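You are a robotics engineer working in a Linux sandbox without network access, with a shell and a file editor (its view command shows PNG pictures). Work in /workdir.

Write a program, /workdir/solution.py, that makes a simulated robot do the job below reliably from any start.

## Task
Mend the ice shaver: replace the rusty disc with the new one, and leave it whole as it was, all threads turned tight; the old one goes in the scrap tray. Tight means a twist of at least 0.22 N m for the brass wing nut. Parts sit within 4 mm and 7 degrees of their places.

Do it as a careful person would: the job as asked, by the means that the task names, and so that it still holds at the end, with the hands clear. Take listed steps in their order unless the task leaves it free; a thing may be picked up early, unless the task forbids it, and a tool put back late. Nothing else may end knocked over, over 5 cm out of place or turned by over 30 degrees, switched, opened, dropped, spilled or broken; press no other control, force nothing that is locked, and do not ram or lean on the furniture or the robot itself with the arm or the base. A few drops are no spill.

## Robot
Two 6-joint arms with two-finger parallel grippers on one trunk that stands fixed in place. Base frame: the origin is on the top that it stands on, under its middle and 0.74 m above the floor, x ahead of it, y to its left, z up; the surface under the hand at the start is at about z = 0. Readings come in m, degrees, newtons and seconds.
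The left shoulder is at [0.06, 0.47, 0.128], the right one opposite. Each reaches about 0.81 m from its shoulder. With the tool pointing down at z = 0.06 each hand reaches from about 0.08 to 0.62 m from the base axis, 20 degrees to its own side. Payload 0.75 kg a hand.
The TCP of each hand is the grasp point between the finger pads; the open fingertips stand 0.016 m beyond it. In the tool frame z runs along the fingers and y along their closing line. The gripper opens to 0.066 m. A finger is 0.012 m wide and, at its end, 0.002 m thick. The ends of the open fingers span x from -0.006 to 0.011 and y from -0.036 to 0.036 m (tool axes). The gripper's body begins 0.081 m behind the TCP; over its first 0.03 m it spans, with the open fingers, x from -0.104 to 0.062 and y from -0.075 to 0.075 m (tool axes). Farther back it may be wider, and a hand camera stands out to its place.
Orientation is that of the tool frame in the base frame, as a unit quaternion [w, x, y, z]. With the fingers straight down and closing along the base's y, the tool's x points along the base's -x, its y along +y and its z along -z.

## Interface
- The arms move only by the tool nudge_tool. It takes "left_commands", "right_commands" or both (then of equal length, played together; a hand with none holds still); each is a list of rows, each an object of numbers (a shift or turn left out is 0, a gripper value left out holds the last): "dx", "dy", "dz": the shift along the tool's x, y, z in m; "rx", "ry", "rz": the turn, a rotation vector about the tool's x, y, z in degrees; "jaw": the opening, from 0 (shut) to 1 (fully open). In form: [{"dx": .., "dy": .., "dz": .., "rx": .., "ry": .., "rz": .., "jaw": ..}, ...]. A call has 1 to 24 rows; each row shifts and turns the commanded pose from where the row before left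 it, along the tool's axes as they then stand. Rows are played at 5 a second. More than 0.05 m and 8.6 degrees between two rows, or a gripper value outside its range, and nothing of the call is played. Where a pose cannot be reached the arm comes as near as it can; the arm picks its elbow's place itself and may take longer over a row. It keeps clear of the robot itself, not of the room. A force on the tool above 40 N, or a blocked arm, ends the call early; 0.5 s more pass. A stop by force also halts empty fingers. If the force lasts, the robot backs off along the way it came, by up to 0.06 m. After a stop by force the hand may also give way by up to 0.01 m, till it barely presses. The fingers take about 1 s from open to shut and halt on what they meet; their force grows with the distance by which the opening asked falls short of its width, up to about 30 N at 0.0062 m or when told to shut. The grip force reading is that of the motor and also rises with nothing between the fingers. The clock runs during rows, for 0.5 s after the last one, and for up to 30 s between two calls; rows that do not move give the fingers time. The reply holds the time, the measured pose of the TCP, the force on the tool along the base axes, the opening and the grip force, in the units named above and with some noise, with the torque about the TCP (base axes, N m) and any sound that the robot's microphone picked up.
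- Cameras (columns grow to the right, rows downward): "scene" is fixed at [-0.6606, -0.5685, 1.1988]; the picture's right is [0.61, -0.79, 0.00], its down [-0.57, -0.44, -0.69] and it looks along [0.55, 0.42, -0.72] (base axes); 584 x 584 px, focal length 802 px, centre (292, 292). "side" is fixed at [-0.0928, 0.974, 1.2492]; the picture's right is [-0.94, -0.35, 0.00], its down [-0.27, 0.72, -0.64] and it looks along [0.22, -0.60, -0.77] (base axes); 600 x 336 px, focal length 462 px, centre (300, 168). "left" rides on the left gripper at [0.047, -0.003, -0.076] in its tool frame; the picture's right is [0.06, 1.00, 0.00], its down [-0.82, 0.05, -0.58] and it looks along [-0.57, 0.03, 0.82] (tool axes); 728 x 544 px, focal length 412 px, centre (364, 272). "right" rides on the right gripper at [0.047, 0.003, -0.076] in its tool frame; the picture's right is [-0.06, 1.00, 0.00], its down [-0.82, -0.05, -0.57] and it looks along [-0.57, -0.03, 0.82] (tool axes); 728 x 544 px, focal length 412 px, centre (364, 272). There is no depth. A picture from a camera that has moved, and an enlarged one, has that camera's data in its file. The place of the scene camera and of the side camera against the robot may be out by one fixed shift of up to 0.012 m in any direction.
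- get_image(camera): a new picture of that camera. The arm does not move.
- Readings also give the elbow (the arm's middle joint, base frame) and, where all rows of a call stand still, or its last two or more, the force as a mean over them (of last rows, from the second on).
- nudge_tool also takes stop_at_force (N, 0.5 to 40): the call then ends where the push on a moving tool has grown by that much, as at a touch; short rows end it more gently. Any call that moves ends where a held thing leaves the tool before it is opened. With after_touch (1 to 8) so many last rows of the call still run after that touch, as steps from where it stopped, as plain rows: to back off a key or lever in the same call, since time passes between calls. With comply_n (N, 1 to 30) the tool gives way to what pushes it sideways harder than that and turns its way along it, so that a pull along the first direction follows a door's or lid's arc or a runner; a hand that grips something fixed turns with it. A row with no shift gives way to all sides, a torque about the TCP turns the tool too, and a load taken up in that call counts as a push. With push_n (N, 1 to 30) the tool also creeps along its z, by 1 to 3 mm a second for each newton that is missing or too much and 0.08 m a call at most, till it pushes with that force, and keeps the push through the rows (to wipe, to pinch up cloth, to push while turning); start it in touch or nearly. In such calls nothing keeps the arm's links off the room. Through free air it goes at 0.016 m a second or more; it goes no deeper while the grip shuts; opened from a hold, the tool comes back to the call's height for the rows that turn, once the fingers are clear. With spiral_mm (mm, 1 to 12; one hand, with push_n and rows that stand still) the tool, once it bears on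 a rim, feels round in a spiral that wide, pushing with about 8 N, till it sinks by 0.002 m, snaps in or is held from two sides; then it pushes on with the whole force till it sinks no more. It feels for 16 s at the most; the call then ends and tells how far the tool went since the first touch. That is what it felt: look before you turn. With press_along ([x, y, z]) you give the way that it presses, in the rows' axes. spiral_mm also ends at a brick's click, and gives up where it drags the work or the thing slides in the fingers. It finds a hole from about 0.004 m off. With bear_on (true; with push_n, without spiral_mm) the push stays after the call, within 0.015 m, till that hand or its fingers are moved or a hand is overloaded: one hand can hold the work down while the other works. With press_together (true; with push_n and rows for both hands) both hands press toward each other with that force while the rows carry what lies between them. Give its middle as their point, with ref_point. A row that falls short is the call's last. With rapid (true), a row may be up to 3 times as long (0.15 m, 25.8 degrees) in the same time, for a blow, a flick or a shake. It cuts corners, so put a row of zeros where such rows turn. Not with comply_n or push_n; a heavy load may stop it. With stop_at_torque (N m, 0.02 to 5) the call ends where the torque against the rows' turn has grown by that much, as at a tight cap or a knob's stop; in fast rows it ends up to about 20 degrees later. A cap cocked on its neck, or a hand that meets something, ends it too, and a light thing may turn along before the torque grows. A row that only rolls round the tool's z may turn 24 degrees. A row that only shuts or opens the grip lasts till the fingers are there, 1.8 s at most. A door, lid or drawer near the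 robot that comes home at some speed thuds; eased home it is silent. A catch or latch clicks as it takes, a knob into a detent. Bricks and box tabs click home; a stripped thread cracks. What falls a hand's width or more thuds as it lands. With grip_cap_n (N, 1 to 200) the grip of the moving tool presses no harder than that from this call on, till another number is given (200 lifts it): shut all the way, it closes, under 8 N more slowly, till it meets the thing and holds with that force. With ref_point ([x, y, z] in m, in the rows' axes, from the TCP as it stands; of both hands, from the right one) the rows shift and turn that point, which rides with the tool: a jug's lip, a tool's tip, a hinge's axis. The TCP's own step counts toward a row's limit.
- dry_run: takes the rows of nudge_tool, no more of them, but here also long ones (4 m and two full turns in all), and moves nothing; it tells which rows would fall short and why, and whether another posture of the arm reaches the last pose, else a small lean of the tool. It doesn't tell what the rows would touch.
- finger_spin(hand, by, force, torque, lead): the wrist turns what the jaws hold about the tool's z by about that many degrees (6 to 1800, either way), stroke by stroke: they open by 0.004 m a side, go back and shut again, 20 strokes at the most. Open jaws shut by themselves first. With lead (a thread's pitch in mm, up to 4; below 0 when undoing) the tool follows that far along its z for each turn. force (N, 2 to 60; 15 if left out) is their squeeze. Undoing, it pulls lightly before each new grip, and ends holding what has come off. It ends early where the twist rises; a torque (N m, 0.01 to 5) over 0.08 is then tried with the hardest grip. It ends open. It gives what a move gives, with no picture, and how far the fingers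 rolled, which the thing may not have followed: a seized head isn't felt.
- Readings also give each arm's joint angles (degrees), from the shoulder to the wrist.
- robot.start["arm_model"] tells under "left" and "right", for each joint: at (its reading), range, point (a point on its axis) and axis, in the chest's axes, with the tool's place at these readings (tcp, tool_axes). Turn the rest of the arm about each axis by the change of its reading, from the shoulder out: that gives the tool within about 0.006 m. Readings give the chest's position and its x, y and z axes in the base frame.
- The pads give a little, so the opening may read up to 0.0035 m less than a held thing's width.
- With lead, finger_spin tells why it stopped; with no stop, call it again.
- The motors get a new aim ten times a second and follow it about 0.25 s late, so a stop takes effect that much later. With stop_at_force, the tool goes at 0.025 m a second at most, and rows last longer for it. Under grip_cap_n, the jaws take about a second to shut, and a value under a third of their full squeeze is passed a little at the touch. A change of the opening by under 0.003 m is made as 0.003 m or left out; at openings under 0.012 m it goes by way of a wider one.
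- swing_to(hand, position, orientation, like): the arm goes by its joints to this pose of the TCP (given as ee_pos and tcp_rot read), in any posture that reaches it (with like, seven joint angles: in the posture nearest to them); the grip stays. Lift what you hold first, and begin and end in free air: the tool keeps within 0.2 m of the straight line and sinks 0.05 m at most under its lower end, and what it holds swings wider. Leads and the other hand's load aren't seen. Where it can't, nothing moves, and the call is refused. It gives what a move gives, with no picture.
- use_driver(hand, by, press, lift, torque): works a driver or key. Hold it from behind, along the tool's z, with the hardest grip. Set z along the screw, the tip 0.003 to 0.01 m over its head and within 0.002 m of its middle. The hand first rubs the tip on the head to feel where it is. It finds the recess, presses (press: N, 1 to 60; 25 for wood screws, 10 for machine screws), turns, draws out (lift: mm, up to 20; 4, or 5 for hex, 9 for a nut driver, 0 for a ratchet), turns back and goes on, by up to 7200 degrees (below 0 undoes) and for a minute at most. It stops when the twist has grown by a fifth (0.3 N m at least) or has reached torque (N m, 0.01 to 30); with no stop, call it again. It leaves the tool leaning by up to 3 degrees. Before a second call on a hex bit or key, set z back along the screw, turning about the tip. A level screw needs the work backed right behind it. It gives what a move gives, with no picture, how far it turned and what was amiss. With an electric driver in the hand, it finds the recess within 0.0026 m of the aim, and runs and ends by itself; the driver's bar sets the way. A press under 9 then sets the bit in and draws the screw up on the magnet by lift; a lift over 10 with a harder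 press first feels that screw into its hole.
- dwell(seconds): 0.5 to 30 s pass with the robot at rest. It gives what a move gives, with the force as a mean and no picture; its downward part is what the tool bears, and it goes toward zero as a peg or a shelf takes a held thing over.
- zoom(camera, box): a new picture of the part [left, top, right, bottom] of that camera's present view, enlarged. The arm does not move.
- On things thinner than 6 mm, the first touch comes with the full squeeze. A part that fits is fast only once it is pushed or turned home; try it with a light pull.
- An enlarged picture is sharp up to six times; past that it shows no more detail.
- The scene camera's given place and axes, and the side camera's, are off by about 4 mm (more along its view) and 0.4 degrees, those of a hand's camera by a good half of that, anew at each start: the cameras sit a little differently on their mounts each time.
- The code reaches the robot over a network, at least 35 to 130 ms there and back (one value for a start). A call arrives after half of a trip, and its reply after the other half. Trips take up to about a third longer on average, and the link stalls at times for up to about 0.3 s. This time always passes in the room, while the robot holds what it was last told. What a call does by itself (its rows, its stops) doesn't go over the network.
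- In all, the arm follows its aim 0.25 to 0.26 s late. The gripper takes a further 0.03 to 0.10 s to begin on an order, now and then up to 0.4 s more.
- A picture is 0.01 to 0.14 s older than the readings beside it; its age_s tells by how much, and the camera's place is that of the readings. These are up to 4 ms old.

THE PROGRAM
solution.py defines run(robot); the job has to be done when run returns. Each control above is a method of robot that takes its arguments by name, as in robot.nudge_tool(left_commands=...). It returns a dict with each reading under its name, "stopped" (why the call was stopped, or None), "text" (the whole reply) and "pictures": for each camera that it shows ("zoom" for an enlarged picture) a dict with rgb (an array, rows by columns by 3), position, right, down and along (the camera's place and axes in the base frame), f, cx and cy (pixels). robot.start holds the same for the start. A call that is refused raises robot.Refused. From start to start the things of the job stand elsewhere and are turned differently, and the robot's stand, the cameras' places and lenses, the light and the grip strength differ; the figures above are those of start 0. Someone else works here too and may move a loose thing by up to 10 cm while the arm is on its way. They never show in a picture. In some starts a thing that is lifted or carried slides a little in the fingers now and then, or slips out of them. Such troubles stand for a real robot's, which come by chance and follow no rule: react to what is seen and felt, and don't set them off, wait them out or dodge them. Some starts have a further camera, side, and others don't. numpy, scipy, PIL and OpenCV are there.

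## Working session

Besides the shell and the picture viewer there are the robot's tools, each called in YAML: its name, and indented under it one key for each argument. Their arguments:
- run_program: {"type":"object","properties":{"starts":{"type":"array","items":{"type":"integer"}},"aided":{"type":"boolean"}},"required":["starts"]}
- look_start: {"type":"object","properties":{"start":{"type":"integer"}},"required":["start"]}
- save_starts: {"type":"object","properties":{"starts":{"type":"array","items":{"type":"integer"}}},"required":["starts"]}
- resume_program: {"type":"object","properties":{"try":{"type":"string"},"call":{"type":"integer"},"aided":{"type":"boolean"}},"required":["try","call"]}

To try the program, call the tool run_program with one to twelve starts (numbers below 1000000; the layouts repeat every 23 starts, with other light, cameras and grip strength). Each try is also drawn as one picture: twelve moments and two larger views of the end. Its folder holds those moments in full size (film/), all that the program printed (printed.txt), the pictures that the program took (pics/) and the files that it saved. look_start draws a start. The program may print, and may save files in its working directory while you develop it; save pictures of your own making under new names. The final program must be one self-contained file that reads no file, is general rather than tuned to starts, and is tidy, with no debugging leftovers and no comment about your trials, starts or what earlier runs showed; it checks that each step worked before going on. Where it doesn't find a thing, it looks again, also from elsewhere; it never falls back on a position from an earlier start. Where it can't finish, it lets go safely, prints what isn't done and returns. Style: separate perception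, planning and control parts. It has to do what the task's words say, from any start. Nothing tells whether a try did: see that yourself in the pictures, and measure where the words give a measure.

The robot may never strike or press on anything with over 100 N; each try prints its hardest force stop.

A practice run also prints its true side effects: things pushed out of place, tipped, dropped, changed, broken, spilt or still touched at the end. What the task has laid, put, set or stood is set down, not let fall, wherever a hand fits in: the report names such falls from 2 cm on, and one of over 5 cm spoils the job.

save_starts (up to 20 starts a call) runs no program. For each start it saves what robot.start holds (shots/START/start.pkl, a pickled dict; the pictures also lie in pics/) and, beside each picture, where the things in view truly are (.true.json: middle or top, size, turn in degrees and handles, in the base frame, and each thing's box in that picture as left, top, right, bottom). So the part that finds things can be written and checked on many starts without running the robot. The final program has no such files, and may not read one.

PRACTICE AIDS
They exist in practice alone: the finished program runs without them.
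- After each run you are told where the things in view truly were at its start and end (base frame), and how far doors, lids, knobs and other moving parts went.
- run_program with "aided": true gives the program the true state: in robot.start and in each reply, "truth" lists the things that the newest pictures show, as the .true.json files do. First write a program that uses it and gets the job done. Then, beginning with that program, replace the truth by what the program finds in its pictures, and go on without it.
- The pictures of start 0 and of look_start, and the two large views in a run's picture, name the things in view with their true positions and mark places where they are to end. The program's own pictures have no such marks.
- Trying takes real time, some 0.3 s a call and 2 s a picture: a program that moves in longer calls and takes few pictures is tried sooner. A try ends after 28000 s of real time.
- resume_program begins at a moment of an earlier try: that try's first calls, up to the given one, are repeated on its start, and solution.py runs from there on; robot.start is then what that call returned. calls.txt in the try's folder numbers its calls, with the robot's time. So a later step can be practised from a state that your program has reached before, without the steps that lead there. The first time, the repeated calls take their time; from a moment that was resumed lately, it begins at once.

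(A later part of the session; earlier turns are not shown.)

View /workdir/runs/040_start247/film.png

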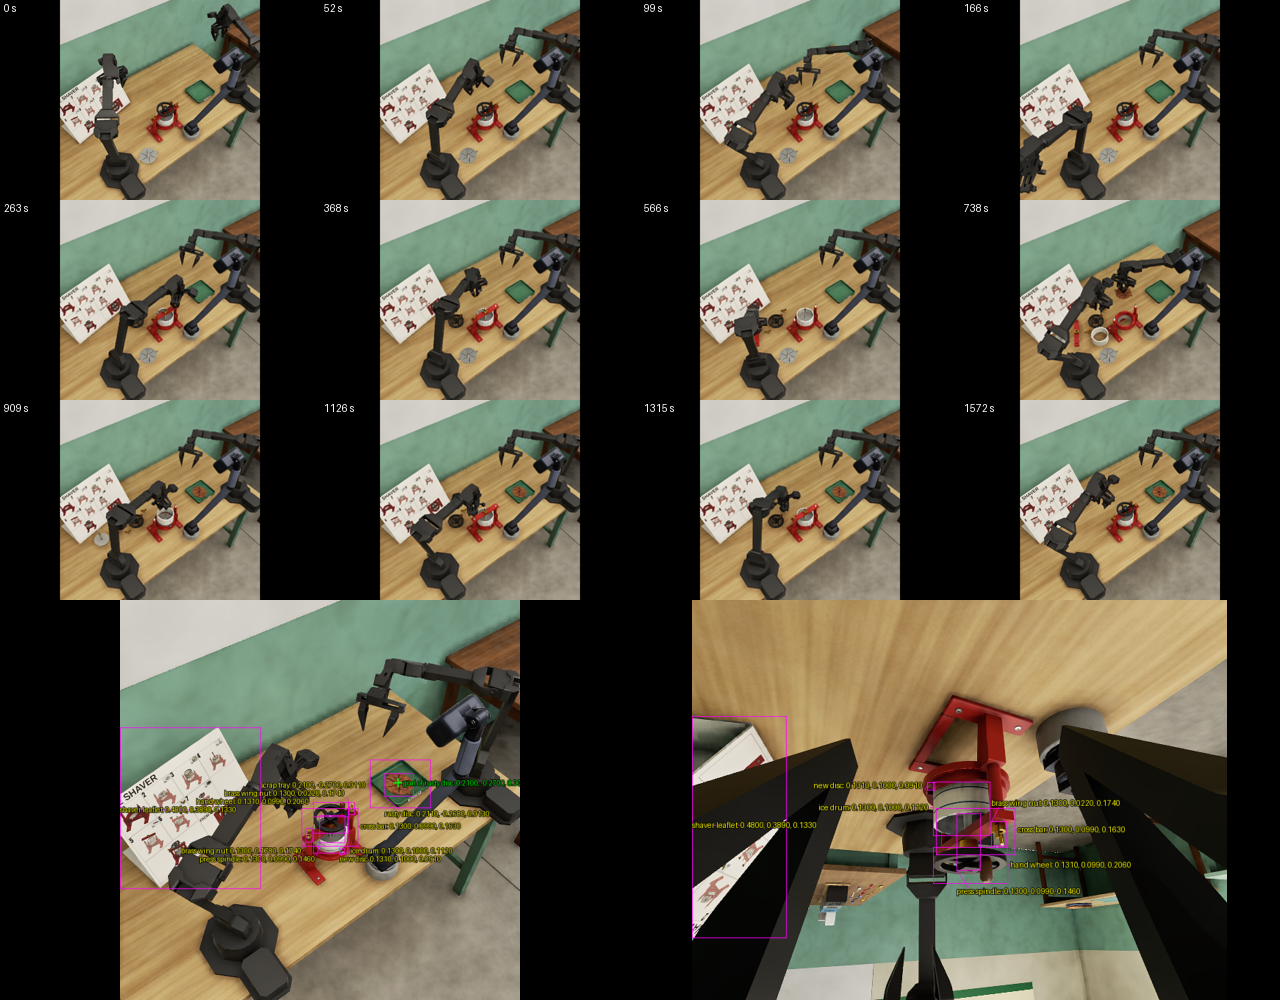

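View /workdir/runs/040_start250/film.png

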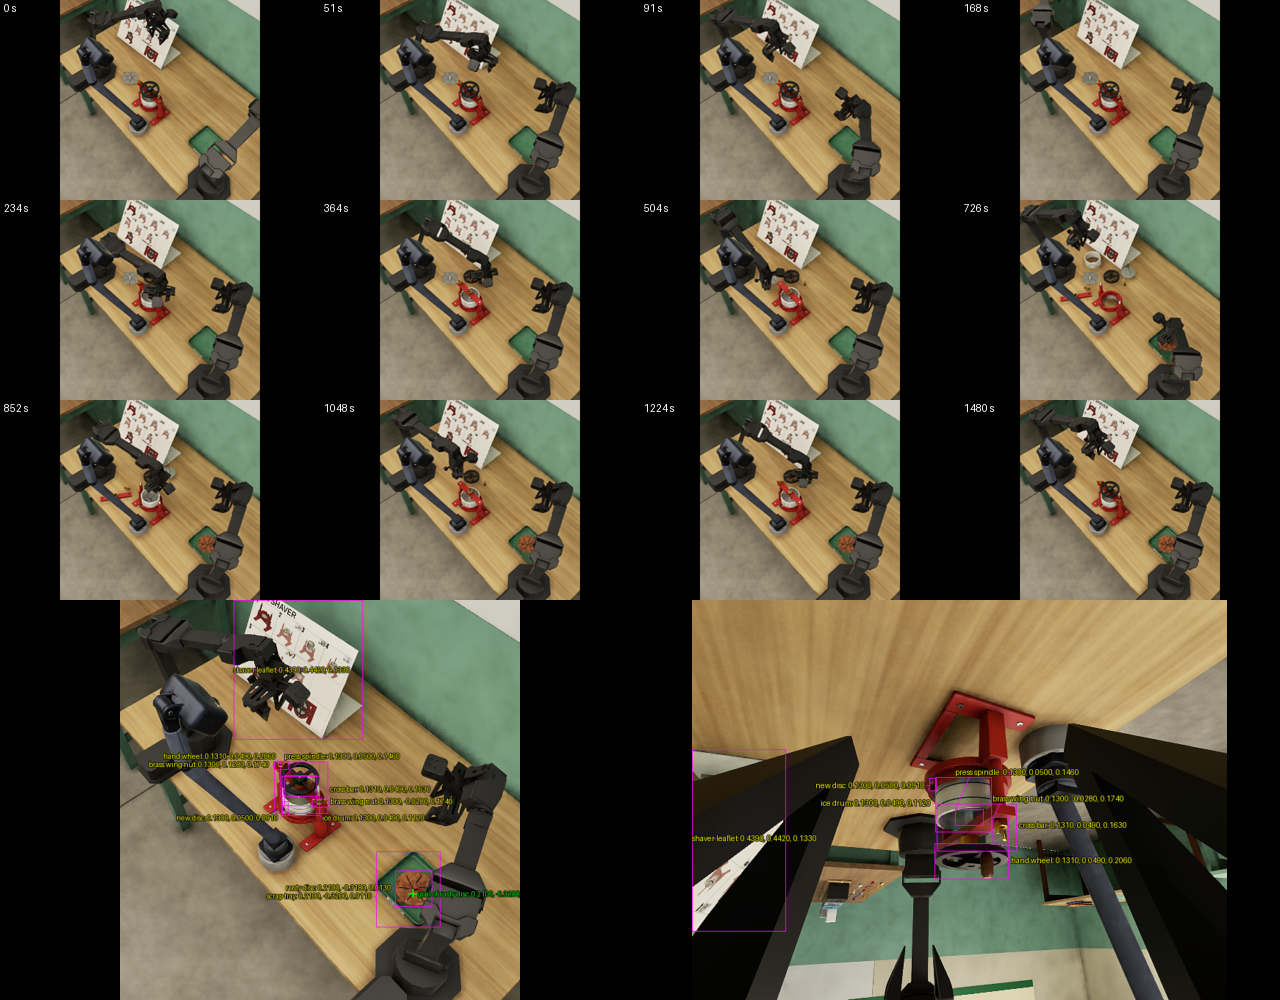

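```bash
cd /workdir && cp solution.py /tmp/solution_040.py && rm -rf /tmp/src_040 && cp -r src /tmp/src_040 && cat src/20_shapes.py
```

```text
# =============================================================================
# Drawings of the things and of the robot
# =============================================================================

WOOD, RED, DARK, WHITE, STEEL, BRASS, RUST, BROWN, HOLE, GREEN, FINGER = range(11)
COLOURS = np.array([(195, 155, 95), (145, 28, 28), (45, 43, 42), (190, 185, 170), (150, 148, 142),
                    (190, 150, 35), (120, 80, 55), (85, 40, 20), (0, 0, 0), (50, 125, 80), (18, 17, 15)], float)

# Mean and spread of log(red / green), log(green / blue) and log(green), against the table's wood.
TINTS = {WOOD: ((0, 0, -0.15), (0.05, 0.06, 0.4)), RED: ((1.0, -0.25, -1.2), (0.27, 0.14, 0.6)),
         DARK: ((-0.14, -0.32, -1.5), (0.12, 0.13, 0.4)), WHITE: ((-0.16, -0.35, 0.1), (0.06, 0.07, 0.45)),
         STEEL: ((-0.16, -0.35, 0), (0.06, 0.07, 0.45)), BRASS: ((0.2, 0.75, -0.7), (0.3, 0.25, 0.9)),
         RUST: ((0.35, 0.04, -0.85), (0.08, 0.13, 0.45)), GREEN: ((-0.65, -0.1, -0.3), (0.08, 0.08, 0.45))}


def expected_contrast():
    """Direction of the colour change between two materials; zero where gloss makes it unsure."""
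    table = unit(COLOURS[None] - COLOURS[:, None])
    unsure = [(STEEL, WHITE), (BRASS, WOOD), (STEEL, BRASS), (DARK, FINGER), (DARK, BROWN), (RED, BROWN)]
    for one, other in unsure + [(HOLE, material) for material in range(len(COLOURS))]:
        table[one, other] = table[other, one] = 0
    for grey in (STEEL, WHITE):
        table[WOOD, grey] = unit(np.array([-0.6, -0.1, 0.8]))
        table[grey, WOOD] = -table[WOOD, grey]
    return table


def expected_clarity():
    """How far an edge between two materials can be relied on."""
    table = 1 - 0.6 * np.eye(len(COLOURS))
    table[FINGER, FINGER] = 0
    table[FINGER, DARK] = table[DARK, FINGER] = 0.3
    return table


CONTRAST, CLARITY = expected_contrast(), expected_clarity()


def box(xs, ys, zs, material, trust=1.0):
    return Hull([(x, y, z) for x in xs for y in ys for z in zs], material, trust)


def block(xs, ys, zs, material, trust=1.0):
    """A box, in millimetres."""
    return box(*(np.array(span) * MM for span in (xs, ys, zs)), material, trust)


def lathe(outer, low, high, material, inner=0.0, at=(0, 0), slot=0.0, trust=1.0):
    """A tube, in millimetres."""
    return Tube(outer * MM, low * MM, high * MM, material, inner * MM, np.array(at) * MM, slot * MM, trust)


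SIDES = (-1, 1)
POST = 78
TRAY_FLOOR = 4 * MM


def draw_frame():
    solids = [block((46.1, 64.3), (-65, 65), (0, 5.8), RED), lathe(66, 70.5, 81.5, RED, inner=44.1),
              lathe(60.1, 81.5, 93.9, RED, inner=51.9, slot=18), lathe(44, 52, 70.4, STEEL, trust=0)]
    for s in SIDES:
        solids += [block((-64.5, 64.5), (s * 65, s * 97.7), (0, 6), RED),
                   block((-13.5, 13.5), (s * 64, s * 89.9), (6, 81.2), RED),
                   lathe(8.8, 81.2, 150, RED, at=(0, s * POST)), lathe(3.7, 150, 166.5, STEEL, at=(0, s * POST)),
                   lathe(3, 166.5, 169.2, STEEL, at=(0, s * POST))]
        solids += [lathe(4.5, 6, 6.5, STEEL, at=(t * 47.5, s * 81.5)) for t in SIDES]
    return solids


def draw_disc(material):
    solids = [lathe(50, 0, 4, material), lathe(8, 4, 17.2, material)]
    solids += [block((s * 49, s * 60), (-5.7, 5.7), (0, 4), material) for s in SIDES]
    blade = block((12.9, 41), (3.9, 5.9), (3, 4.1), HOLE).corners
    return solids + [Hull(blade @ turn((9.35 + angle) * UP).T, HOLE) for angle in range(0, 360, 60)]


def draw_drum():
    return [lathe(50.1, 0, 51.8, WHITE, inner=46)] + [
        lathe(50.2, z - 0.9, z + 0.9, DARK, inner=49) for z in (15, 37)]


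def draw_spindle():
    solids = [lathe(44.6, 9, 13, STEEL), lathe(6, 13, 93, STEEL),
              block((-3.55, 3.55), (-3.55, 3.55), (93, 108.9), STEEL)]
    return solids + [lathe(2, 0, 9, STEEL, at=turn(angle * UP)[:2, 0] * 30, trust=0) for angle in range(0, 360, 90)]


def draw_bar():
    return [block((-13.9, 13.9), (-91.9, 91.9), (0, 11.9), RED), lathe(12.6, 11.9, 26.1, BRASS, inner=7.3)] + [
        lathe(4.8, 11.8, 12, HOLE, at=(0, s * POST)) for s in SIDES]


def draw_nut():
    wing = [(6, 1.9), (16.85, 7.75), (19.8, 15.35), (16.9, 22.4), (11.05, 21.6), (6, 9)]
    return [lathe(8.1, 0, 10.7, BRASS, inner=4.8)] + [
        Hull(np.array([(t * 1.7, s * y, z) for y, z in wing for t in SIDES]) * MM, BRASS) for s in SIDES]


def draw_wheel():
    solids = [lathe(49.9, 2, 11.4, DARK, inner=40.3), lathe(7.8, 11.4, 38.5, BROWN, at=(0, -41.9), trust=0.3)]
    for s in SIDES:
        solids += [block((s * 4.45, s * 13.5), (-13.5, 13.5), (0, 17.6), DARK),
                   block((-4.45, 4.45), (s * 4.45, s * 13.5), (0, 17.6), DARK),
                   block((s * 13.5, s * 41), (-4.5, 4.5), (4, 9.2), DARK),
                   block((-4.5, 4.5), (s * 13.5, s * 41), (4, 9.2), DARK)]
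    return solids


def draw_finger(side):
    """One finger in the tool's axes, with the jaws shut."""
    blade = [(x, y, z) for x, z in ((8.4, 16.1), (-1.7, 16.0)) for y in (0, 1.5)]
    blade += [(x, y, z) for x, z in ((20.5, -45.2), (-23.6, -45.8)) for y in (6.07, 29)]
    profile = (25, -45), (30, -49), (32, -57), (30, -72), (-17, -72), (-17, -45)
    root = [(x, y, z) for y in (5.5, 24) for x, z in profile]
    return [Hull(np.array(corners) * [1, side, 1] * MM, FINGER, trust) for corners, trust in ((blade, 1), (root, 0))]


def draw_tray():
    solids = [block((-72, 72), (-77, 77), (0, TRAY_FLOOR / MM), GREEN, trust=0)]
    for s in SIDES:
        solids += [block((s * 72, s * 75), (-70, 70), (0, 22), GREEN),
                   block((-65, 65), (s * 77, s * 80), (0, 22), GREEN)]
    return solids


def draw_leaflet():
    def prism(section, half, trust):
        return Hull(np.array([(x, s * half, z) for x, z in section for s in SIDES]) * MM, WHITE, trust)
    return [prism([(-96, 1), (-95, 0), (57, 264), (58, 263)], 210, 1), prism([(-94, 0), (96, 0), (57, 258)], 205, 0)]


def draw_mast():
    """The camera mast, in the base frame."""
    pole = [lathe(24, z, z + 1, DARK, at=(x, 0)).corners for x, z in ((-3, 80), (-168, 580))]
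    return [lathe(46, 0, 45, STEEL, trust=0), lathe(36, 45, 90, DARK, trust=0), Hull(np.vstack(pole), DARK, 0)]


def draw_limbs(joints):
    """An arm's links, between the given points."""
    knob = block((-28, 28), (-28, 28), (-28, 28), DARK).corners
    return [Hull(np.vstack([knob + one, knob + other]), DARK, 0) for one, other in zip(joints, joints[1:])]


FRAME = draw_frame()
FINGERS = {side: draw_finger(side) for side in SIDES}
PALM = [block((-25, 25), (-75, 75), (-110, -79), DARK, 0), block((-104, -25), (-32, 32), (-120, -81), DARK, 0),
        block((25, 63), (-20, 20), (-110, -72), DARK, 0)]
PEDESTAL = [lathe(106, 0, 90, DARK, trust=0), lathe(62, 90, 160, DARK, trust=0),
            block((-230, 0), (-80, 80), (0, 97), DARK, trust=0)]  # as wide as the robot keeps clear of it

HEADING = -90  # of the hand while it works on the shaver
STROKE = (-135, 45)  # the headings between which it turns a nut
PADS = np.array([3, 0, 12]) * MM  # where the fingers hold a part, in the tool's axes
OPENING = 0.066
PITCH = 1.2 * MM

Grip = namedtuple("Grip", "pose width")
Rest = namedtuple("Rest", "pose grips spares")  # a way to lie on the table; spare grips only do to lay a part elsewhere


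def grips(spot, width, step, first=0):
    """Grips from above, every step degrees round a part, the best first; spot is the tool's place at heading 0."""
    turns = sorted(wrap(np.arange(0, 360, step)), key=lambda angle: (abs(wrap(angle, 180)), abs(angle)))
    return [Grip(pose(yaw=HEADING + first + angle) @ pose(np.array(spot) * MM, down(0)), width * MM) for angle in turns]


def leaning(upright, leans=(0, 15, -15, 30, -30)):
    """The same grips with the hand leaning about its pads."""
    return [Grip(raised(frame, 2 * MM * bool(lean)) @ motion(np.r_[0, 0, 0, 0, lean, 0], PADS), width)
            for lean in leans for frame, width in upright]


def carried_by(frame, some):
    return [Grip(frame @ grip.pose, grip.width) for grip in some]


def tipped(solids, angle, roll=0):
    """The pose of a part that touches the table, turned about its z by roll and then about its y."""
    rotation = turn([0, angle, 0]) @ turn(roll * UP)
    return pose(-min((solid.corners @ rotation[2]).min() for solid in solids) * UP, rotation)


def fallen(frame, righting, spares):
    """A rest other than upright, from grips that are given in the table's axes."""
    return Rest(frame, carried_by(inverse(frame), righting), carried_by(inverse(frame), spares))


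@dataclass
class Part:
    solids: list
    period: float  # the span of turns in which it looks different
    home: np.ndarray = None  # its pose in the shaver
    entry: float = None  # its height over home where it comes free
    grips: list = ()  # those with which it can be fitted
    spares: list = ()
    mate: str = None  # the loose part that it has to meet on its way home
    gate: float = None  # the height by which it has met its mate
    falls: list = ()  # the rests in which it may end after a slip
    sway: tuple = ()  # tilts from which it rocks back upright

    @property
    def rests(self):
        return [Rest(pose(), self.grips, self.spares), *self.falls]

    @property
    def stances(self):
        """The poses in which it may be let go on the table, the best first."""
        return [pose(), *(tipped(self.solids, angle) for angle in self.sway), *(rest.pose for rest in self.falls)]

    def rest_near(self, frame):
        return max(self.rests, key=lambda rest: rest.pose[2, :3] @ frame[2, :3])


WHEEL, BAR, SPINDLE, DRUM = "hand wheel", "cross bar", "press spindle", "ice drum"
OLD_DISC, NEW_DISC, NUTS = "rusty disc", "new disc", ("left wing nut", "right wing nut")
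SHAVER, TRAY, LEAFLET, MAST = "shaver's frame", "scrap tray", "leaflet", "mast"
STACK = (DRUM, SPINDLE, BAR, *NUTS, WHEEL)  # what lies over the disc, from the bottom up


def describe_wheel():
    hub = partial(grips, (3, 0, 28), 26.4)
    return Part(draw_wheel(), 360, pose(0.185 * UP), 0.016, hub(360), leaning(hub(90)), SPINDLE, 0.009)


def describe_bar():
    middle = grips((3, 0, 19.5), 27.7, 180)
    along = [grip for y in (0, 20, -20, 40, -40) for grip in carried_by(pose((0, y * MM, 0)), leaning(middle))]
    return Part(draw_bar(), 180, pose(0.150 * UP), 0.051, middle, along, SPINDLE, 0.027)


def describe_spindle():
    square = grips((3, 0, 111.5), 7.5, 90)
    return Part(draw_spindle(), 90, pose(0.092 * UP), 0.046, square, leaning(square), DRUM, 0.028)


def describe_drum():
    wall = grips((3, 48.2, 50), 2.5, 15)
    return Part(draw_drum(), 15, pose(0.086 * UP), 0.008, wall, leaning(wall + grips((3, -48.2, 50), 2.5, 15)))


def describe_disc(material):
    boss = grips((3, 0, 23.5), 15.4, 15)
    return Part(draw_disc(material), 180, pose(0.082 * UP), 0.012, boss, leaning(boss))


def describe_nut(side):
    """A fallen nut is taken by the tips of its wings, with the hand leaning over to its top as far as it can."""
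    solids = draw_nut()
    body, tips = partial(grips, width=15.4, step=180), partial(grips, width=39.6, step=180, first=90)
    standing = [grip for yaw in (0, 20, -20) for grip in body((3, 0, 19.5), first=yaw)] + tips((3, 0, 25))
    by_tips = carried_by(pose((14.5 * MM, 0, 0)), tips((3, 0, 17)))
    aslant = [grip for s in SIDES for grip in
              carried_by(pose((11 * MM, s * 4.2 * MM, 0)), grips((3, 0, 17), 33, 180, first=90 - s * 45))]
    righting = leaning(by_tips[:1], [42]) + leaning(by_tips[1:], [-52])
    spares = [grip for some in (by_tips, aslant) for grip in leaning(some, (0, 20, -20, 40, -40))]
    spares += carried_by(pose(4.5 * MM * UP), spares)
    falls = [fallen(tipped(solids, *angles), righting, spares) for angles in ((118.7, 0), (90, 0), (90, 19), (90, -19))]
    return Part(solids, 180, pose((0, side * POST * MM, 0.1622)), 0.007, body((0, 0, 19.5)), leaning(standing),
                falls=falls, sway=(18, -18, 24, -24))


PARTS = {WHEEL: describe_wheel(), BAR: describe_bar(), SPINDLE: describe_spindle(), DRUM: describe_drum(),
         OLD_DISC: describe_disc(RUST), NEW_DISC: describe_disc(STEEL), NUTS[0]: describe_nut(1),
         NUTS[1]: describe_nut(-1), TRAY: Part(draw_tray(), 180), LEAFLET: Part(draw_leaflet(), 90)}
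```

```bash
cd /workdir && cat src/50_plan.py
```

```text
# =============================================================================
# Planning
# =============================================================================

class NoWay(Failure):
    """A hand cannot get to where it is wanted."""


def skin(bodies, step):
    """Points on the upper side and along the edges of bodies."""
    points = []
    for body in bodies:
        middle = centre_of(body)
        eye = middle + 200 * UP
        rays = unit(grid(middle, norm((corners_of([body]).max(0) - middle)[:2]), step) - eye)
        hits = cast([body], eye, rays)
        points.append((eye + hits.distance[:, None] * rays)[hits.material != WOOD])
        points += [apply(body.pose, solid.edges(apply(inverse(body.pose), eye), step)[0]) for solid in body.solids]
    return np.vstack(points)


def footprint(name):
    """Points on the table under a part, in its own axes."""
    points = skin([Body(PARTS[name].solids, pose())], CELL) * [1, 1, 0]
    return np.unique(np.round(points / (2 * CELL)), axis=0) * 2 * CELL


def underside(width, load=None):
    """Points on the lower side of a hand and of what it holds, in the tool's axes."""
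    points = skin(hand_bodies(pose(UP), width, load).values(), 8 * MM) - UP
    points = points[np.argsort(-points[:, 2])]
    return points[np.unique(np.round(points[:, :2] / (6 * MM)), axis=0, return_index=True)[1]]


@cache
def empty_underside(width):
    return underside(width)


def distance_map(free):
    """For each spot of the table, how far the nearest one is that is not free."""
    return cv2.distanceTransform(np.uint8(free), cv2.DIST_L2, 5) * CELL


class Relief:
    """How high things stand over each spot of the table, with a margin of some cells round them."""

    def __init__(self, bodies, margin):
        points = skin(bodies, CELL)
        heights = np.full(FLOOR.shape[:2], -1, np.float32)
        np.maximum.at(heights, cells(points), points[:, 2])
        self.heights = cv2.dilate(heights, cv2.getStructuringElement(cv2.MORPH_ELLIPSE, (2 * margin + 1,) * 2))

    def gap(self, points, floor=-1.0):
        """How far the points could sink before they met something."""
        return float((points[:, 2] - np.maximum(floor, self.heights[cells(points)])).min())


SLACK = 0.016  # the fingers open this much wider than a part
CLOSE = 0.03  # the last look at a part is from this height over the grip


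def hovering(tool):
    """The pose from which a hand first looks at what it is going to grip."""
    return raised(tool, CLOSE) @ pose(-0.06 * UP)


class Planner:
    """Chooses routes, views, grips and places to lay things down."""

    HEADROOM = 0.025
    CRUISE = 0.10  # no loose part stands higher, wherever it may have been moved to
    REACH = 0.565
    CORNERS = np.array([(0.11, -0.08, 0), (0.11, 0.12, 0)])  # of the way round the shaver's open side

    def __init__(self, bench, arms):
        self.bench, self.arms = bench, arms
        self.shunned = []  # circles on the table in which no part is to be laid

    def relief(self, arm, without=None, margin=2):
        bodies = [body for name, body in self.bench.bodies.items() if name != without]
        bodies += [body for other in self.arms if other is not arm for body in other.bodies().values()]
        if LEAFLET in self.bench.bodies:  # light and far out, where the arm sags most
            bodies += placed(pose(0.04 * UP), [self.bench.bodies[LEAFLET]])
        return Relief(bodies + [arm.bodies()[arm.side, "pedestal"]], margin)

    def stops(self, arm, goal):
        """The poses by way of which a hand goes to a goal; a nut is not carried over the open drum."""
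        start = arm.tool
        for corners in [(), *permutations(self.CORNERS, 1), *permutations(self.CORNERS)]:
            spots = np.array([position(start), *corners, position(goal)])[:, :2]
            nearest = np.linalg.norm(np.linspace(spots[:-1], spots[1:]), axis=2).min()
            if arm.load and arm.load.name in NUTS and nearest > 0.07:
                high = max(start, goal, key=height_of)
                return [pose(corner + height_of(high) * UP, high[:3, :3]) for corner in corners] + [goal]
        return [goal]

    def route(self, arm, goal):
        """Legs of joint angles that lead to a pose, clear over everything on the way."""
        relief, points = self.relief(arm), underside(arm.width, arm.load)
        start, end = arm.joints, arm.posture_for(goal)
        line = np.linspace(start, end, int(np.abs(end - start).max() / 3) + 3)
        tools = [arm.links(joints)[0] for joints in line]
        floor = self.CRUISE if norm((goal - arm.tool)[:2, 3]) > 0.06 or np.abs(end - start)[5] > 40 else 0.0
        options = []
        for bulge in (0, -0.05, 0.05, -0.1, 0.1, -0.2):
            frames = [shifted(tool, bulge * np.sin(angle) * unit((position(tool) - arm.foot) * [1, 1, 0]))
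                      for tool, angle in zip(tools, np.linspace(0, np.pi, len(tools)))]
            heights = np.array([height_of(frame) + max(0, self.HEADROOM - relief.gap(apply(frame, points), floor))
                                for frame in frames])
            heights = np.maximum(heights, np.maximum(np.r_[heights[1:], 0], np.r_[0, heights[:-1]]))
            heights = np.minimum(np.maximum.accumulate(heights), np.maximum.accumulate(heights[::-1])[::-1])
            frames = [raised(frame, height - height_of(frame)) for frame, height in zip(frames, heights)]
            path = [arm.joints_for(frame, joints) for frame, joints in zip(frames, line)]
            reached = [arm.links(joints)[0] for joints in path]
            if min(relief.gap(apply(tool, points)) for tool in reached) > 0.4 * self.HEADROOM:
                lean = max(norm(difference(frame, tool)[3:]) for frame, tool in zip(frames, reached))
                options.append((lean, path))
                if lean < 3:
                    break
        if not options or min(lean for lean, _ in options) > 20:
            raise NoWay("no clear way for the hand")
        _, path = min(options, key=lambda option: option[0])
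        legs = [arm.path_between(start, path[0]), path, arm.path_between(path[-1], end)]
        return [leg for leg, before in zip(legs, (start, path[0], path[-1])) if np.abs(leg - before).max() > 0.3]

    @staticmethod
    def fits(arm, tools, relief, points, clearance):
        """Whether a hand can get to each of some poses, and has room there."""
        if any(relief.gap(apply(tool, points), floor=-clearance) < clearance for tool in tools):
            return False
        for tool in tools:
            joints = arm.posture_for(tool)
            reached, pivots, _ = arm.links(joints)
            if norm(WEIGHTS * difference(tool, reached)) > 1.5 or abs(joints[5]) > 166:
                return False
            limbs = np.vstack([np.linspace(pivots[2], pivots[4], 30), apply(tool, -0.15 * UP)])
            if relief.gap(limbs, floor=0) < 0.05:
                return False
        return True

    def first_grip(self, arm, frame, some, relief, clearance):
        """The first of some grips at a part in a pose that shuts about level and has room for a hand, or None."""
        tools = [frame @ grip.pose for grip in some]
        slope = min(abs(tool[2, 1]) for tool in tools) + 0.15
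        for grip, tool in zip(some, tools):
            points = empty_underside(grip.width + SLACK)
            if abs(tool[2, 1]) < slope and self.fits(arm, (tool, hovering(tool)), relief, points, clearance):
                return grip
        return None

    def grip_for(self, arm, name, begun=None):
        """The best grip on a part where it is; one that the hand has begun with is kept while it will do."""
        part, frame = PARTS[name], self.bench.pose(name)
        if self.bench.in_line(name):
            best = np.mean(STROKE) if name in NUTS else HEADING
            return min(part.grips, key=lambda grip: abs(wrap(heading_of(frame @ grip.pose) - best)))
        if not (self.bench.in_shaver(name) or self.bench.propped(name)):
            frame = self.bench.resting(name, frame)
        rest, reliefs = part.rest_near(frame), cache(partial(self.relief, arm, name))
        options = [([grip for grip in (*rest.grips, *rest.spares) if grip is begun], 1, 0)]
        options += [(some, margin, clearance)
                    for margin, some, clearance in product((2, 0), (rest.grips, rest.spares), (8 * MM, 0))]
        for some, margin, clearance in options:
            grip = some and self.first_grip(arm, frame, some, reliefs(margin), clearance)
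            if grip:
                return grip
        raise NoWay(f"no room to grip the {name}")

    def neighbours(self, name):
        """The parts on the table that lie close to the named one, the nearest first."""
        spots = {other: skin([body], 2 * CELL)[:, :2] for other, body in self.bench.bodies.items()
                 if other == name or other in (NEW_DISC, *STACK) and not self.bench.in_shaver(other)}
        own = spots.pop(name)[:, None]
        gaps = {other: np.linalg.norm(points - own, axis=2).min() for other, points in spots.items()}
        return [other for other in sorted(gaps, key=gaps.get) if gaps[other] < 0.035]

    def views_of(self, arm, name):
        """Poses from which a hand's camera shows a part on the table: over its grip, then from all round."""
        with suppress(NoWay):
            yield hovering(self.bench.pose(name) @ self.grip_for(arm, name).pose)
        body, relief = self.bench.bodies[name], self.relief(arm)
        others = [other for other in self.bench.bodies.values() if other is not body]
        points = corners_of([body])
        for height, lean, heading in product((0.1, 0.2), (0, 30), np.arange(12) * 150):
            tool = pose(centre_of(body), down(heading, lean)) @ pose((0.3 * height, 0, -height))
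            eye = position(tool @ arm.calibration.mount)
            in_sight = cast(others, eye, unit(points - eye)).distance > np.linalg.norm(points - eye, axis=1) - 5 * MM
            if in_sight.mean() > 0.9 and self.fits(arm, [tool], relief, empty_underside(OPENING), 0.02):
                yield tool

    def seat_for(self, arm):
        """Of the poses in which the held part is at home, the one that suits the hand best."""
        part = PARTS[arm.load.name]
        seats = [part.home @ pose(yaw=yaw) for yaw in range(0, 360, part.period)]
        return min(seats, key=lambda seat: abs(wrap(heading_of(seat @ inverse(arm.load.pose)) - HEADING)))

    def meeting(self, name, seat):
        """A part's seat, moved to where its loose mate now stands."""
        mate = self.bench.bodies[PARTS[name].mate]
        top = apply(mate.pose, corners_of([Body(mate.solids, pose())])[:, 2].max() * UP)
        return pose(top * [1, 1, 0], yaw=wrap(yaw_of(mate.pose), 90) if name == WHEEL else 0) @ seat

    def room(self, arm, relief):
        """For each spot of the table, how far it is from the nearest one that the held part has to leave free."""
        name, free = arm.load.name, self.bench.bare & (relief.heights < 0)
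        berth = 0.045 * (corners_of([Body(PARTS[name].solids, pose())])[:, 2].max() > 0.06)
        taken = list(self.shunned)
        if name in STACK and arm is self.arms[0]:
            taken.append((self.arms[1].foot, self.REACH + (0.04 if name in NUTS else 0.09)))
        if name != NEW_DISC and NEW_DISC in self.bench.bodies:
            taken.append((position(self.bench.pose(NEW_DISC)), 0.06 + berth))
        for centre, radius in taken:
            free &= np.linalg.norm(FLOOR - centre, axis=2) > radius
        return distance_map(free)

    def effort(self, arm, hands, spots, relief):
        """What speaks against each spot: a long way, a stretched or cramped arm, the table's edge, tall things."""
        stretch = np.max([np.linalg.norm(spots - hand.foot, axis=1) for hand in hands], axis=0)
        effort = np.linalg.norm(spots[:, :2] - arm.carried[:2, 3], axis=1)
        effort += 4 * np.maximum(0, stretch - 0.42) + 4 * np.maximum(0, 0.23 - stretch)
        to_edge = distance_map(self.bench.table())[cells(spots)]
        effort += (3 if arm.load.name in NUTS else 1) * np.maximum(0, 0.2 - to_edge)
        if arm.load.name in (BAR, *NUTS):
            effort += 3 * np.maximum(0, 0.13 - distance_map(relief.heights < 0.06)[cells(spots)])
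        return np.where(stretch < self.REACH, effort, np.inf)

    def places(self, arm, taker, relief, stance):
        """The free places for the held part in a stance, the best first."""
        room, under = self.room(arm, relief), footprint(arm.load.name)
        spots = grid(arm.foot, self.REACH, 3 * CELL)
        spots = spots[room[cells(spots)] > 0.015]
        effort, options = self.effort(arm, (arm, taker), spots, relief), []
        for angle in range(-180, 180, 30):
            turned = pose(yaw=HEADING + angle - heading_of(stance @ inverse(arm.load.pose)))
            margin = room[cells(spots[:, None] + apply(turned, under))].min(1)
            costs = effort + 8 * np.maximum(0, 0.02 - margin) + 0.0004 * abs(angle)
            keep = (margin > 0) & np.isfinite(costs)
            options += [(cost, spot, turned) for cost, spot in zip(costs[keep], spots[keep])]
        return (shifted(turned, spot) @ stance for _, spot, turned in sorted(options, key=lambda option: option[0]))

    def parking(self, arm, taker):
        """A pose on the table for the held part, from where the taker can pick it up, or None."""
        part, grip = PARTS[arm.load.name], inverse(arm.load.pose)
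        relief, points = self.relief(arm), empty_underside(round(arm.width, 3) + SLACK)
        for stance in part.stances:
            if apply(stance @ grip, points[points[:, 2] < -0.04])[:, 2].min() < 0:
                continue
            for place in self.places(arm, taker, relief, stance):
                tools = [raised(place, height) @ grip for height in (5 * MM, 0.05)]
                rest = self.bench.resting(arm.load.name, place)
                if self.fits(arm, tools, relief, points, 0.02) and self.first_grip(
                        taker, rest, part.rest_near(rest).grips, relief, 0.012):
                    return place
        return None

    def still_free(self, name, place):
        """Whether the latest pictures leave room for a part at a place."""
        return self.bench.bare[cells(apply(place, footprint(name)))].mean() > 0.97

    def lookouts(self, arm):
        """Poses high over the table, from which a hand's camera sees what the arm can reach."""
        inward = -np.sign(arm.chain.points[0, 1])
        for bearing, glance in product((70, 25, -20, -65, -110), (0, 60)):
            spot = arm.foot + turn(inward * bearing * UP) @ [0.22, 0, 0.33]
            yield pose(spot, down(inward * (bearing + glance)))

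    def search_posts(self, arm):
        """Poses from which a hand's camera sees the table round the shaver's feet, and then the lookouts."""
        relief = self.relief(arm)
        for bearing in range(0, 360, 60):
            tool = pose(turn(bearing * UP) @ [0.15, 0, 0.2], down(bearing + 180))
            if self.fits(arm, [tool], relief, empty_underside(OPENING), 0.02):
                yield tool
        yield from self.lookouts(arm)
```

```bash
cd /workdir && cat src/70_worker.py
```

```text
class Worker:
    """The handling of parts: each skill looks before it acts, and checks what it did."""

    MARGIN = 5.5 * MM  # a part is lined up this far above what it has to meet
    FEELERS = np.array([(0, 0, 0), (0, 0, 0), (0, 1, 0), (0, -1, 0), (1, 0, 0), (-1, 0, 0)]) * 0.8 * MM

    def __init__(self, bench, eyes, planner):
        self.bench, self.eyes, self.planner = bench, eyes, planner

    def travel(self, arm, goal):
        if norm((goal - arm.tool)[:2, 3]) > 0.1:
            arm.anchor = np.eye(4)
        for stop in self.planner.stops(arm, goal):
            for leg in self.planner.route(arm, stop):
                arm.follow(leg)
        if arm.load and arm.empty:
            raise Failure(f"the {arm.load.name} has slipped out")

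    def visits(self, arm, goals):
        """Pause at each of the poses to which there is a clear way."""
        for goal in goals:
            try:
                self.travel(arm, goal)
            except NoWay:
                continue
            yield

    def tour(self, arm, posts=None):
        """Pause where the hand is, and then at the given poses or else the lookouts."""
        yield
        yield from self.visits(arm, posts or self.planner.lookouts(arm))

    def leads(self, arm, name):
        """Pause each time the bench has a likely place for a thing; keep the first if none proves right."""
        known = [self.bench.pose(name)] if name in self.bench.bodies else []
        tried = []
        if known:
            yield
        areas = [(position(frame), 0.15) for frame in known] + [(arm.foot / 2, 0.65)]
        for stop, _ in enumerate(self.tour(arm, self.planner.search_posts(arm))):
            pictures = [arm.picture()] + ([] if stop % 4 else self.eyes.other_views(arm))
            for (centre, reach), picture in product(areas, pictures):
                frame = self.eyes.spot(picture, name, centre, reach)
                if frame is None or not self.bench.table()[cells(position(frame))]:
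                    continue
                if all(norm(position(frame) - place) > 0.02 for place in tried):
                    tried.append(position(frame))
                    self.bench.put(name, frame)
                    self.bench.unsure.add(name)
                    yield
                    self.bench.bodies.pop(name)
                    for frame in known:
                        self.bench.put(name, frame)

    def find(self, arm, name, views, good=lambda: True):
        """Measure a thing on the table from one of the poses that views() gives; search if it is not there."""
        for _ in self.leads(arm, name):
            for _ in islice(self.visits(arm, views()), 3):
                if self.eyes.locate(arm, name) and good():
                    return
            if name not in self.bench.unsure:
                raise NoWay(f"the {arm.side} hand cannot get at the {name}")
        raise NoWay(f"the {arm.side} hand does not find the {name}")

    def look(self, arm, name):
        """Measure a part that is at rest; one that is not seen in the shaver counts as lost."""
        if self.bench.in_shaver(name):
            try:
                self.eyes.measure(arm, name)
            except Failure:
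                del self.bench.bodies[name]
                raise
        elif not self.eyes.locate(arm, name):
            raise Failure(f"the {name} is not where it was")

    def hover(self, arm, name):
        """Find a part on the table, and look at it until there is a grip for it."""
        def has_grip():
            with suppress(NoWay):
                return self.planner.grip_for(arm, name)

        self.find(arm, name, partial(self.planner.views_of, arm, name), has_grip)

    def straddle(self, arm, name):
        """Bring the open fingers round a part; returns the grip."""
        if not self.bench.in_shaver(name):
            self.hover(arm, name)
        grip = self.planner.grip_for(arm, name)
        for _ in range(4):
            arm.jaws(grip.width + SLACK)
            self.travel(arm, raised(self.bench.pose(name) @ grip.pose, CLOSE))
            self.look(arm, name)
            grip = self.planner.grip_for(arm, name, grip)
            goal = self.bench.pose(name) @ grip.pose
            miss = difference(raised(goal, CLOSE), arm.tool)
            if norm(miss[:2]) < 0.01 and norm(miss[3:]) < 12:
                self.bench.unsure.add(name)  # until it is lifted, as the fingers may miss it or push it
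                arm.settle(raised(goal, CLOSE - 4 * MM), across=1.2 * MM, along=2 * MM)
                if not arm.feel_to(raised(goal, 2 * MM), 8 * MM):
                    raise Failure(f"the fingers met something at the {name}")
                arm.settle(goal)
                return grip
        raise Failure(f"the {name} does not stay in its place")

    @staticmethod
    def close_on(arm, name, grip):
        arm.jaws(0)
        if arm.empty or abs(arm.width - grip.width) > 4 * MM:
            raise Failure(f"the fingers did not close on the {name} as they should")

    def lift(self, arm, name):
        """Lift the gripped part clear, and see how it lies in the fingers."""
        in_shaver = self.bench.in_shaver(name)
        arm.take(name, self.bench.bodies.pop(name).pose)
        self.bench.unsure.discard(name)
        if in_shaver:
            rise = height_of(PARTS[name].home) + PARTS[name].entry + 0.012 - height_of(arm.carried)
            try:
                arm.move(raised(arm.tool, max(rise, 0.012)), step=3 * MM)
            except Stopped:
                if not arm.empty:
                    self.release(arm)
                raise
            self.eyes.measure(arm, name)
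        else:
            arm.move(raised(arm.tool, 0.05), step=0.012)
            if not self.eyes.check_load(arm):
                raise Failure(f"the {name} is not seen in the fingers")

    def pick(self, arm, name):
        """Get a new grip on a part, wherever it is; returns that grip."""
        if arm.load:
            self.park(arm)
        grip = self.straddle(arm, name)
        self.close_on(arm, name, grip)
        self.lift(arm, name)
        return grip

    def fetch(self, arm, name):
        """Get a grip with which a part can be fitted; stand it up or lay it elsewhere first if need be."""
        for _ in range(4):
            grip = self.pick(arm, name)
            if any(grip is proper for proper in PARTS[name].grips):
                return
        raise Failure(f"no proper grip on the {name}")

    def release(self, arm):
        """Let go of a part that has come to rest, and draw the hand up."""
        self.bench.put(arm.load.name, arm.carried)
        arm.load = None
        arm.jaws(arm.width + SLACK)
        arm.move(raised(arm.tool, 0.045), step=0.009)

    def lay_down(self, arm, place, doubt=0.0):
        """Lower the held part, which may hang lower than is thought by doubt, till it touches down; let go."""
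        name = arm.load.name

        def tool(height):
            return raised(place, height) @ inverse(arm.load.pose)

        arm.move(tool(0.012 + doubt), step=0.012)
        arm.settle(tool(0.008 + doubt), across=2 * MM, along=2 * MM)
        touched = not arm.feel_to(tool(-0.016), 2.5 * MM)
        if not touched or height_of(arm.carried) > height_of(place) + 5 * MM + doubt:
            raise Failure(f"the {name} did not touch down where it should")
        self.release(arm)
        if not self.eyes.locate(arm, name):
            self.hover(arm, name)

    def park(self, arm, taker=None):
        """Lay the held part on a free spot of the table, within reach of the hand that will take it next."""
        shunned, refusals = self.planner.shunned, 0
        for _ in self.tour(arm):
            doubt = 0.0 if self.eyes.check_load(arm) else 0.05
            place = self.planner.parking(arm, taker or arm)
            if place is None:
                continue
            shunned.append((position(place), 0.03))  # for good, if a move fails there
            self.travel(arm, raised(place, 0.05 + doubt) @ inverse(arm.load.pose))
            doubt = 0.0 if self.eyes.check_load(arm) else 0.04
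            if self.planner.still_free(arm.load.name, place) or refusals == 2:  # what hides every spot rides along
                self.lay_down(arm, place, doubt)
            refusals += 1
            shunned.pop()
            if not arm.load:
                return
        raise Failure(f"no room on the table for the {arm.load.name}")

    def make_room(self, arm, name):
        """Lay a part that hems in the named one farther off; False if there is none to be moved."""
        for other in self.planner.neighbours(name) if name in self.bench.bodies else []:
            with suppress(NoWay):
                self.pick(arm, other)
                self.planner.shunned.append((position(self.bench.pose(name)) * [1, 1, 0], 0.07))
                self.bench.unsure.add(name)
                self.park(arm)
                return True
        return False

    def line_up(self, arm, tool):
        """Bring the held part exactly to the pose of the tool that tool() gives for its grip."""
        name = arm.load.name
        arm.settle(tool())
        self.eyes.measure(arm, name)
        offset, tilt = norm(arm.load.pose[:2, 3]), 180 - tilt_of(arm.load.pose)
        if tilt > 12 or name in NUTS and (offset > 1.8 * MM or tilt > 4):
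            raise Failure(f"the {name} lies askew in the fingers")
        arm.settle(tool(), across=0.4 * MM)

    def lower_in(self, arm, seat, top, bottom):
        """Line the held part up at one height over a seat, and ease it down to another."""
        name = arm.load.name

        def tool(height, feeler):
            return shifted(raised(seat, height), feeler) @ inverse(arm.load.pose)

        for feeler in self.FEELERS:
            self.line_up(arm, partial(tool, top, feeler))
            arm.feel_to(tool(bottom or -8 * MM, feeler), 2 * MM)
            arm.relax()
            height = height_of(self.eyes.measure(arm, name)) - height_of(seat)
            if height < bottom + (3 * MM if bottom else 1.5 * MM):
                return
            arm.move(raised(arm.tool, top - height), step=5 * MM, free=False)
        raise Failure(f"the {name} does not go in")

    def insert(self, arm):
        """Put the held part in its place in the shaver."""
        name = arm.load.name
        part, seat = PARTS[name], self.planner.seat_for(arm)
        self.travel(arm, raised(seat, part.entry + 0.02) @ inverse(arm.load.pose))
        self.eyes.measure(arm, name)
        if part.mate:
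            self.lower_in(arm, self.planner.meeting(name, seat), part.entry + self.MARGIN, part.gate)
        self.lower_in(arm, seat, part.gate or part.entry + self.MARGIN, 0)
        self.release(arm)
        self.eyes.measure(arm, name)

    def back_off(self, arm):
        """Stop pushing, take note of a part that has slipped out, and draw the hand up."""
        arm.relax()
        if arm.load:
            name, frame = arm.load.name, arm.carried
            self.bench.unsure.add(name)
            if arm.empty:
                arm.load = None
                if not over_shaver(frame, 0.16):
                    self.bench.put(name, self.bench.resting(name, frame))
        if arm.shut and not arm.load:
            arm.jaws(arm.width + SLACK)
        if height_of(arm.tool) < (0.25 if over_shaver(arm.tool) else 0.09):
            arm.feel_to(raised(arm.tool, 0.04), 0.01)

    def let_go(self, arm):
        """As a last resort, lower the held part onto whatever is under it."""
        arm.feel_to(raised(arm.tool, -height_of(arm.tool)), 3 * MM)
        self.release(arm)


class NutDriver:
    """Turns the wing nuts, half a turn at a stroke."""

    UNDO, DO_UP = 1, -1
    PLAY = 22  # a nut lags by this much, until its wings bear on the fingers
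    SPREAD = 0.053  # the fingers open this far to pass the wings
    PAD = 2.5 * MM  # the middle of the pads lies this far off the axis of the wrist
    SNUG, TIGHT = 0.13, 0.37  # N m; well above the 0.22 asked for, as the reading is rough

    def __init__(self, worker, arm):
        self.worker, self.arm = worker, arm
        self.bench, self.eyes = worker.bench, worker.eyes

    @property
    def heading(self):
        """The hand's heading, without a jump near the strokes."""
        return np.mean(STROKE) + wrap(heading_of(self.arm.tool) - np.mean(STROKE))

    def rise(self, name):
        """How far a nut stands above its seat."""
        return height_of(self.bench.pose(name)) - height_of(PARTS[name].home)

    @staticmethod
    def on_stud(name, rise, heading):
        """The pose of the tool on a nut."""
        return raised(PARTS[name].home, rise) @ pose(yaw=heading - HEADING) @ PARTS[name].grips[0].pose

    def close_on(self, name):
        self.worker.close_on(self.arm, name, PARTS[name].grips[0])

    def turn(self, name, angle, **options):
        """Turn the gripped nut, and keep track of where that takes it."""
        start = self.heading
        try:
            self.arm.roll(angle, **options)
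        finally:
            rise = max(0.0, self.rise(name) + PITCH * (self.heading - start) / 360)
            yaw = self.heading - HEADING - np.sign(angle) * self.PLAY
            self.bench.put(name, raised(PARTS[name].home, rise) @ pose(yaw=yaw))

    def wind_back(self, name, way, look, slack=3, offset=0.0):
        """Open the fingers and bring them to where a stroke begins, with some slack before the wings bear."""
        arm = self.arm

        def start(near):
            return near + wrap(yaw_of(self.bench.pose(name)) + HEADING + way * (self.PLAY - slack) - near, 180)

        arm.jaws(self.SPREAD)
        lowest = height_of(self.on_stud(name, -0.5 * MM, 0))  # at which the fingertips safely pass over the bar
        if height_of(arm.tool) < lowest:
            arm.move(raised(arm.tool, lowest + 2 * MM - height_of(arm.tool)))
        arm.roll(start(np.mean(STROKE) - 30 * way) - self.heading, stop_at_torque=0.3)
        if look:
            self.eyes.measure(arm, name)
        arm.settle(self.on_stud(name, self.rise(name), start(self.heading)) @ pose((-offset, 0, 0)))

    def yields(self):
        """Whether the gripped nut follows a light pull."""
        arm = self.arm
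        arm.relax()
        start = arm.tool
        for pull in np.arange(2, 11, 1.5) * MM:
            arm.move(raised(start, pull), free=False)
            if arm.support < -11:
                return False
            if height_of(arm.tool) > height_of(start) + 2 * MM:
                return True
        return False

    def unscrew(self, name):
        """Take a nut off its stud; it stays in the fingers."""
        self.worker.straddle(self.arm, name)
        for stroke in range(24):
            self.close_on(name)
            self.turn(name, STROKE[1] - self.heading)
            held = inverse(self.arm.tool) @ self.bench.pose(name)
            if self.rise(name) > PARTS[name].entry - 1.5 * MM and self.yields():
                self.bench.put(name, self.arm.tool @ held)
                return self.worker.lift(self.arm, name)
            self.wind_back(name, self.UNDO, look=stroke % 4 == 0)
        raise Failure(f"the {name} does not come off")

    def start_thread(self):
        """Set the held nut on its stud and turn it until the thread has caught."""
        arm, name = self.arm, self.arm.load.name
        entry = PARTS[name].entry

        def tool(rise, feeler):
            upright = self.on_stud(name, rise, STROKE[1])
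            return shifted(upright, position(raised(PARTS[name].home, rise) - upright @ arm.load.pose) + feeler)

        self.worker.travel(arm, tool(entry + 0.02, 0))
        self.eyes.measure(arm, name)
        for feeler in self.worker.FEELERS:
            self.worker.line_up(arm, partial(tool, entry + self.worker.MARGIN, feeler))
            arm.feel_to(tool(entry - 0.01, feeler), 1.5 * MM)
            arm.roll(STROKE[0] - STROKE[1], stop_at_torque=0.2)
            frame = arm.carried
            if not self.yields():
                self.bench.put(name, frame)
                arm.load = None
                return
            arm.move(raised(arm.tool, 6 * MM))
            arm.roll(STROKE[1] - STROKE[0])
        raise Failure(f"the thread of the {name} does not catch")

    def fast_stroke(self, name):
        """One stroke while the nut runs free; False if it met resistance."""
        self.close_on(name)
        try:
            self.turn(name, STROKE[0] - self.heading, stop_at_torque=0.2)
        except Stopped:
            return False
        return True

    def slow_stroke(self, name, end, wanted):
        """Turn in small steps, to a heading at the most; True once the twist is the wanted one."""
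        arm = self.arm
        arm.roll(6)
        arm.roll(-6)
        idle = arm.steady_twist()
        self.close_on(name)
        start = position(arm.tool)
        while self.heading > end and norm(position(arm.tool) - start) < 3 * MM:
            self.turn(name, -4 if arm.twist - idle > 0.08 else -9)
            if arm.twist - idle > wanted and arm.steady_twist() - idle > wanted:
                return True
        return False

    def run_down(self, name):
        """With the fingers round a nut on its stud, turn it until it is snug."""
        free = True
        for stroke in range(24):
            self.wind_back(name, self.DO_UP, look=stroke % 4 == 0 or self.rise(name) < 1.5 * PITCH)
            if free and self.rise(name) > 0.9 * PITCH:
                free = self.fast_stroke(name)
            elif self.slow_stroke(name, STROKE[0], self.SNUG):
                return
        raise Failure(f"the {name} does not run down")

    def tighten(self, name):
        """Turn a snug nut tight, with its body in the middle of the pads, and let go."""
        arm = self.arm
        for share in (1, 1, 0.9, 0.8, 0.75):
            self.wind_back(name, self.DO_UP, look=True, slack=10, offset=self.PAD)
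            if self.slow_stroke(name, self.heading - 55, share * self.TIGHT):
                arm.take(name, self.bench.bodies.pop(name).pose)
                self.worker.release(arm)
                return self.eyes.measure(arm, name)
        raise Failure(f"the {name} does not get tight")
```

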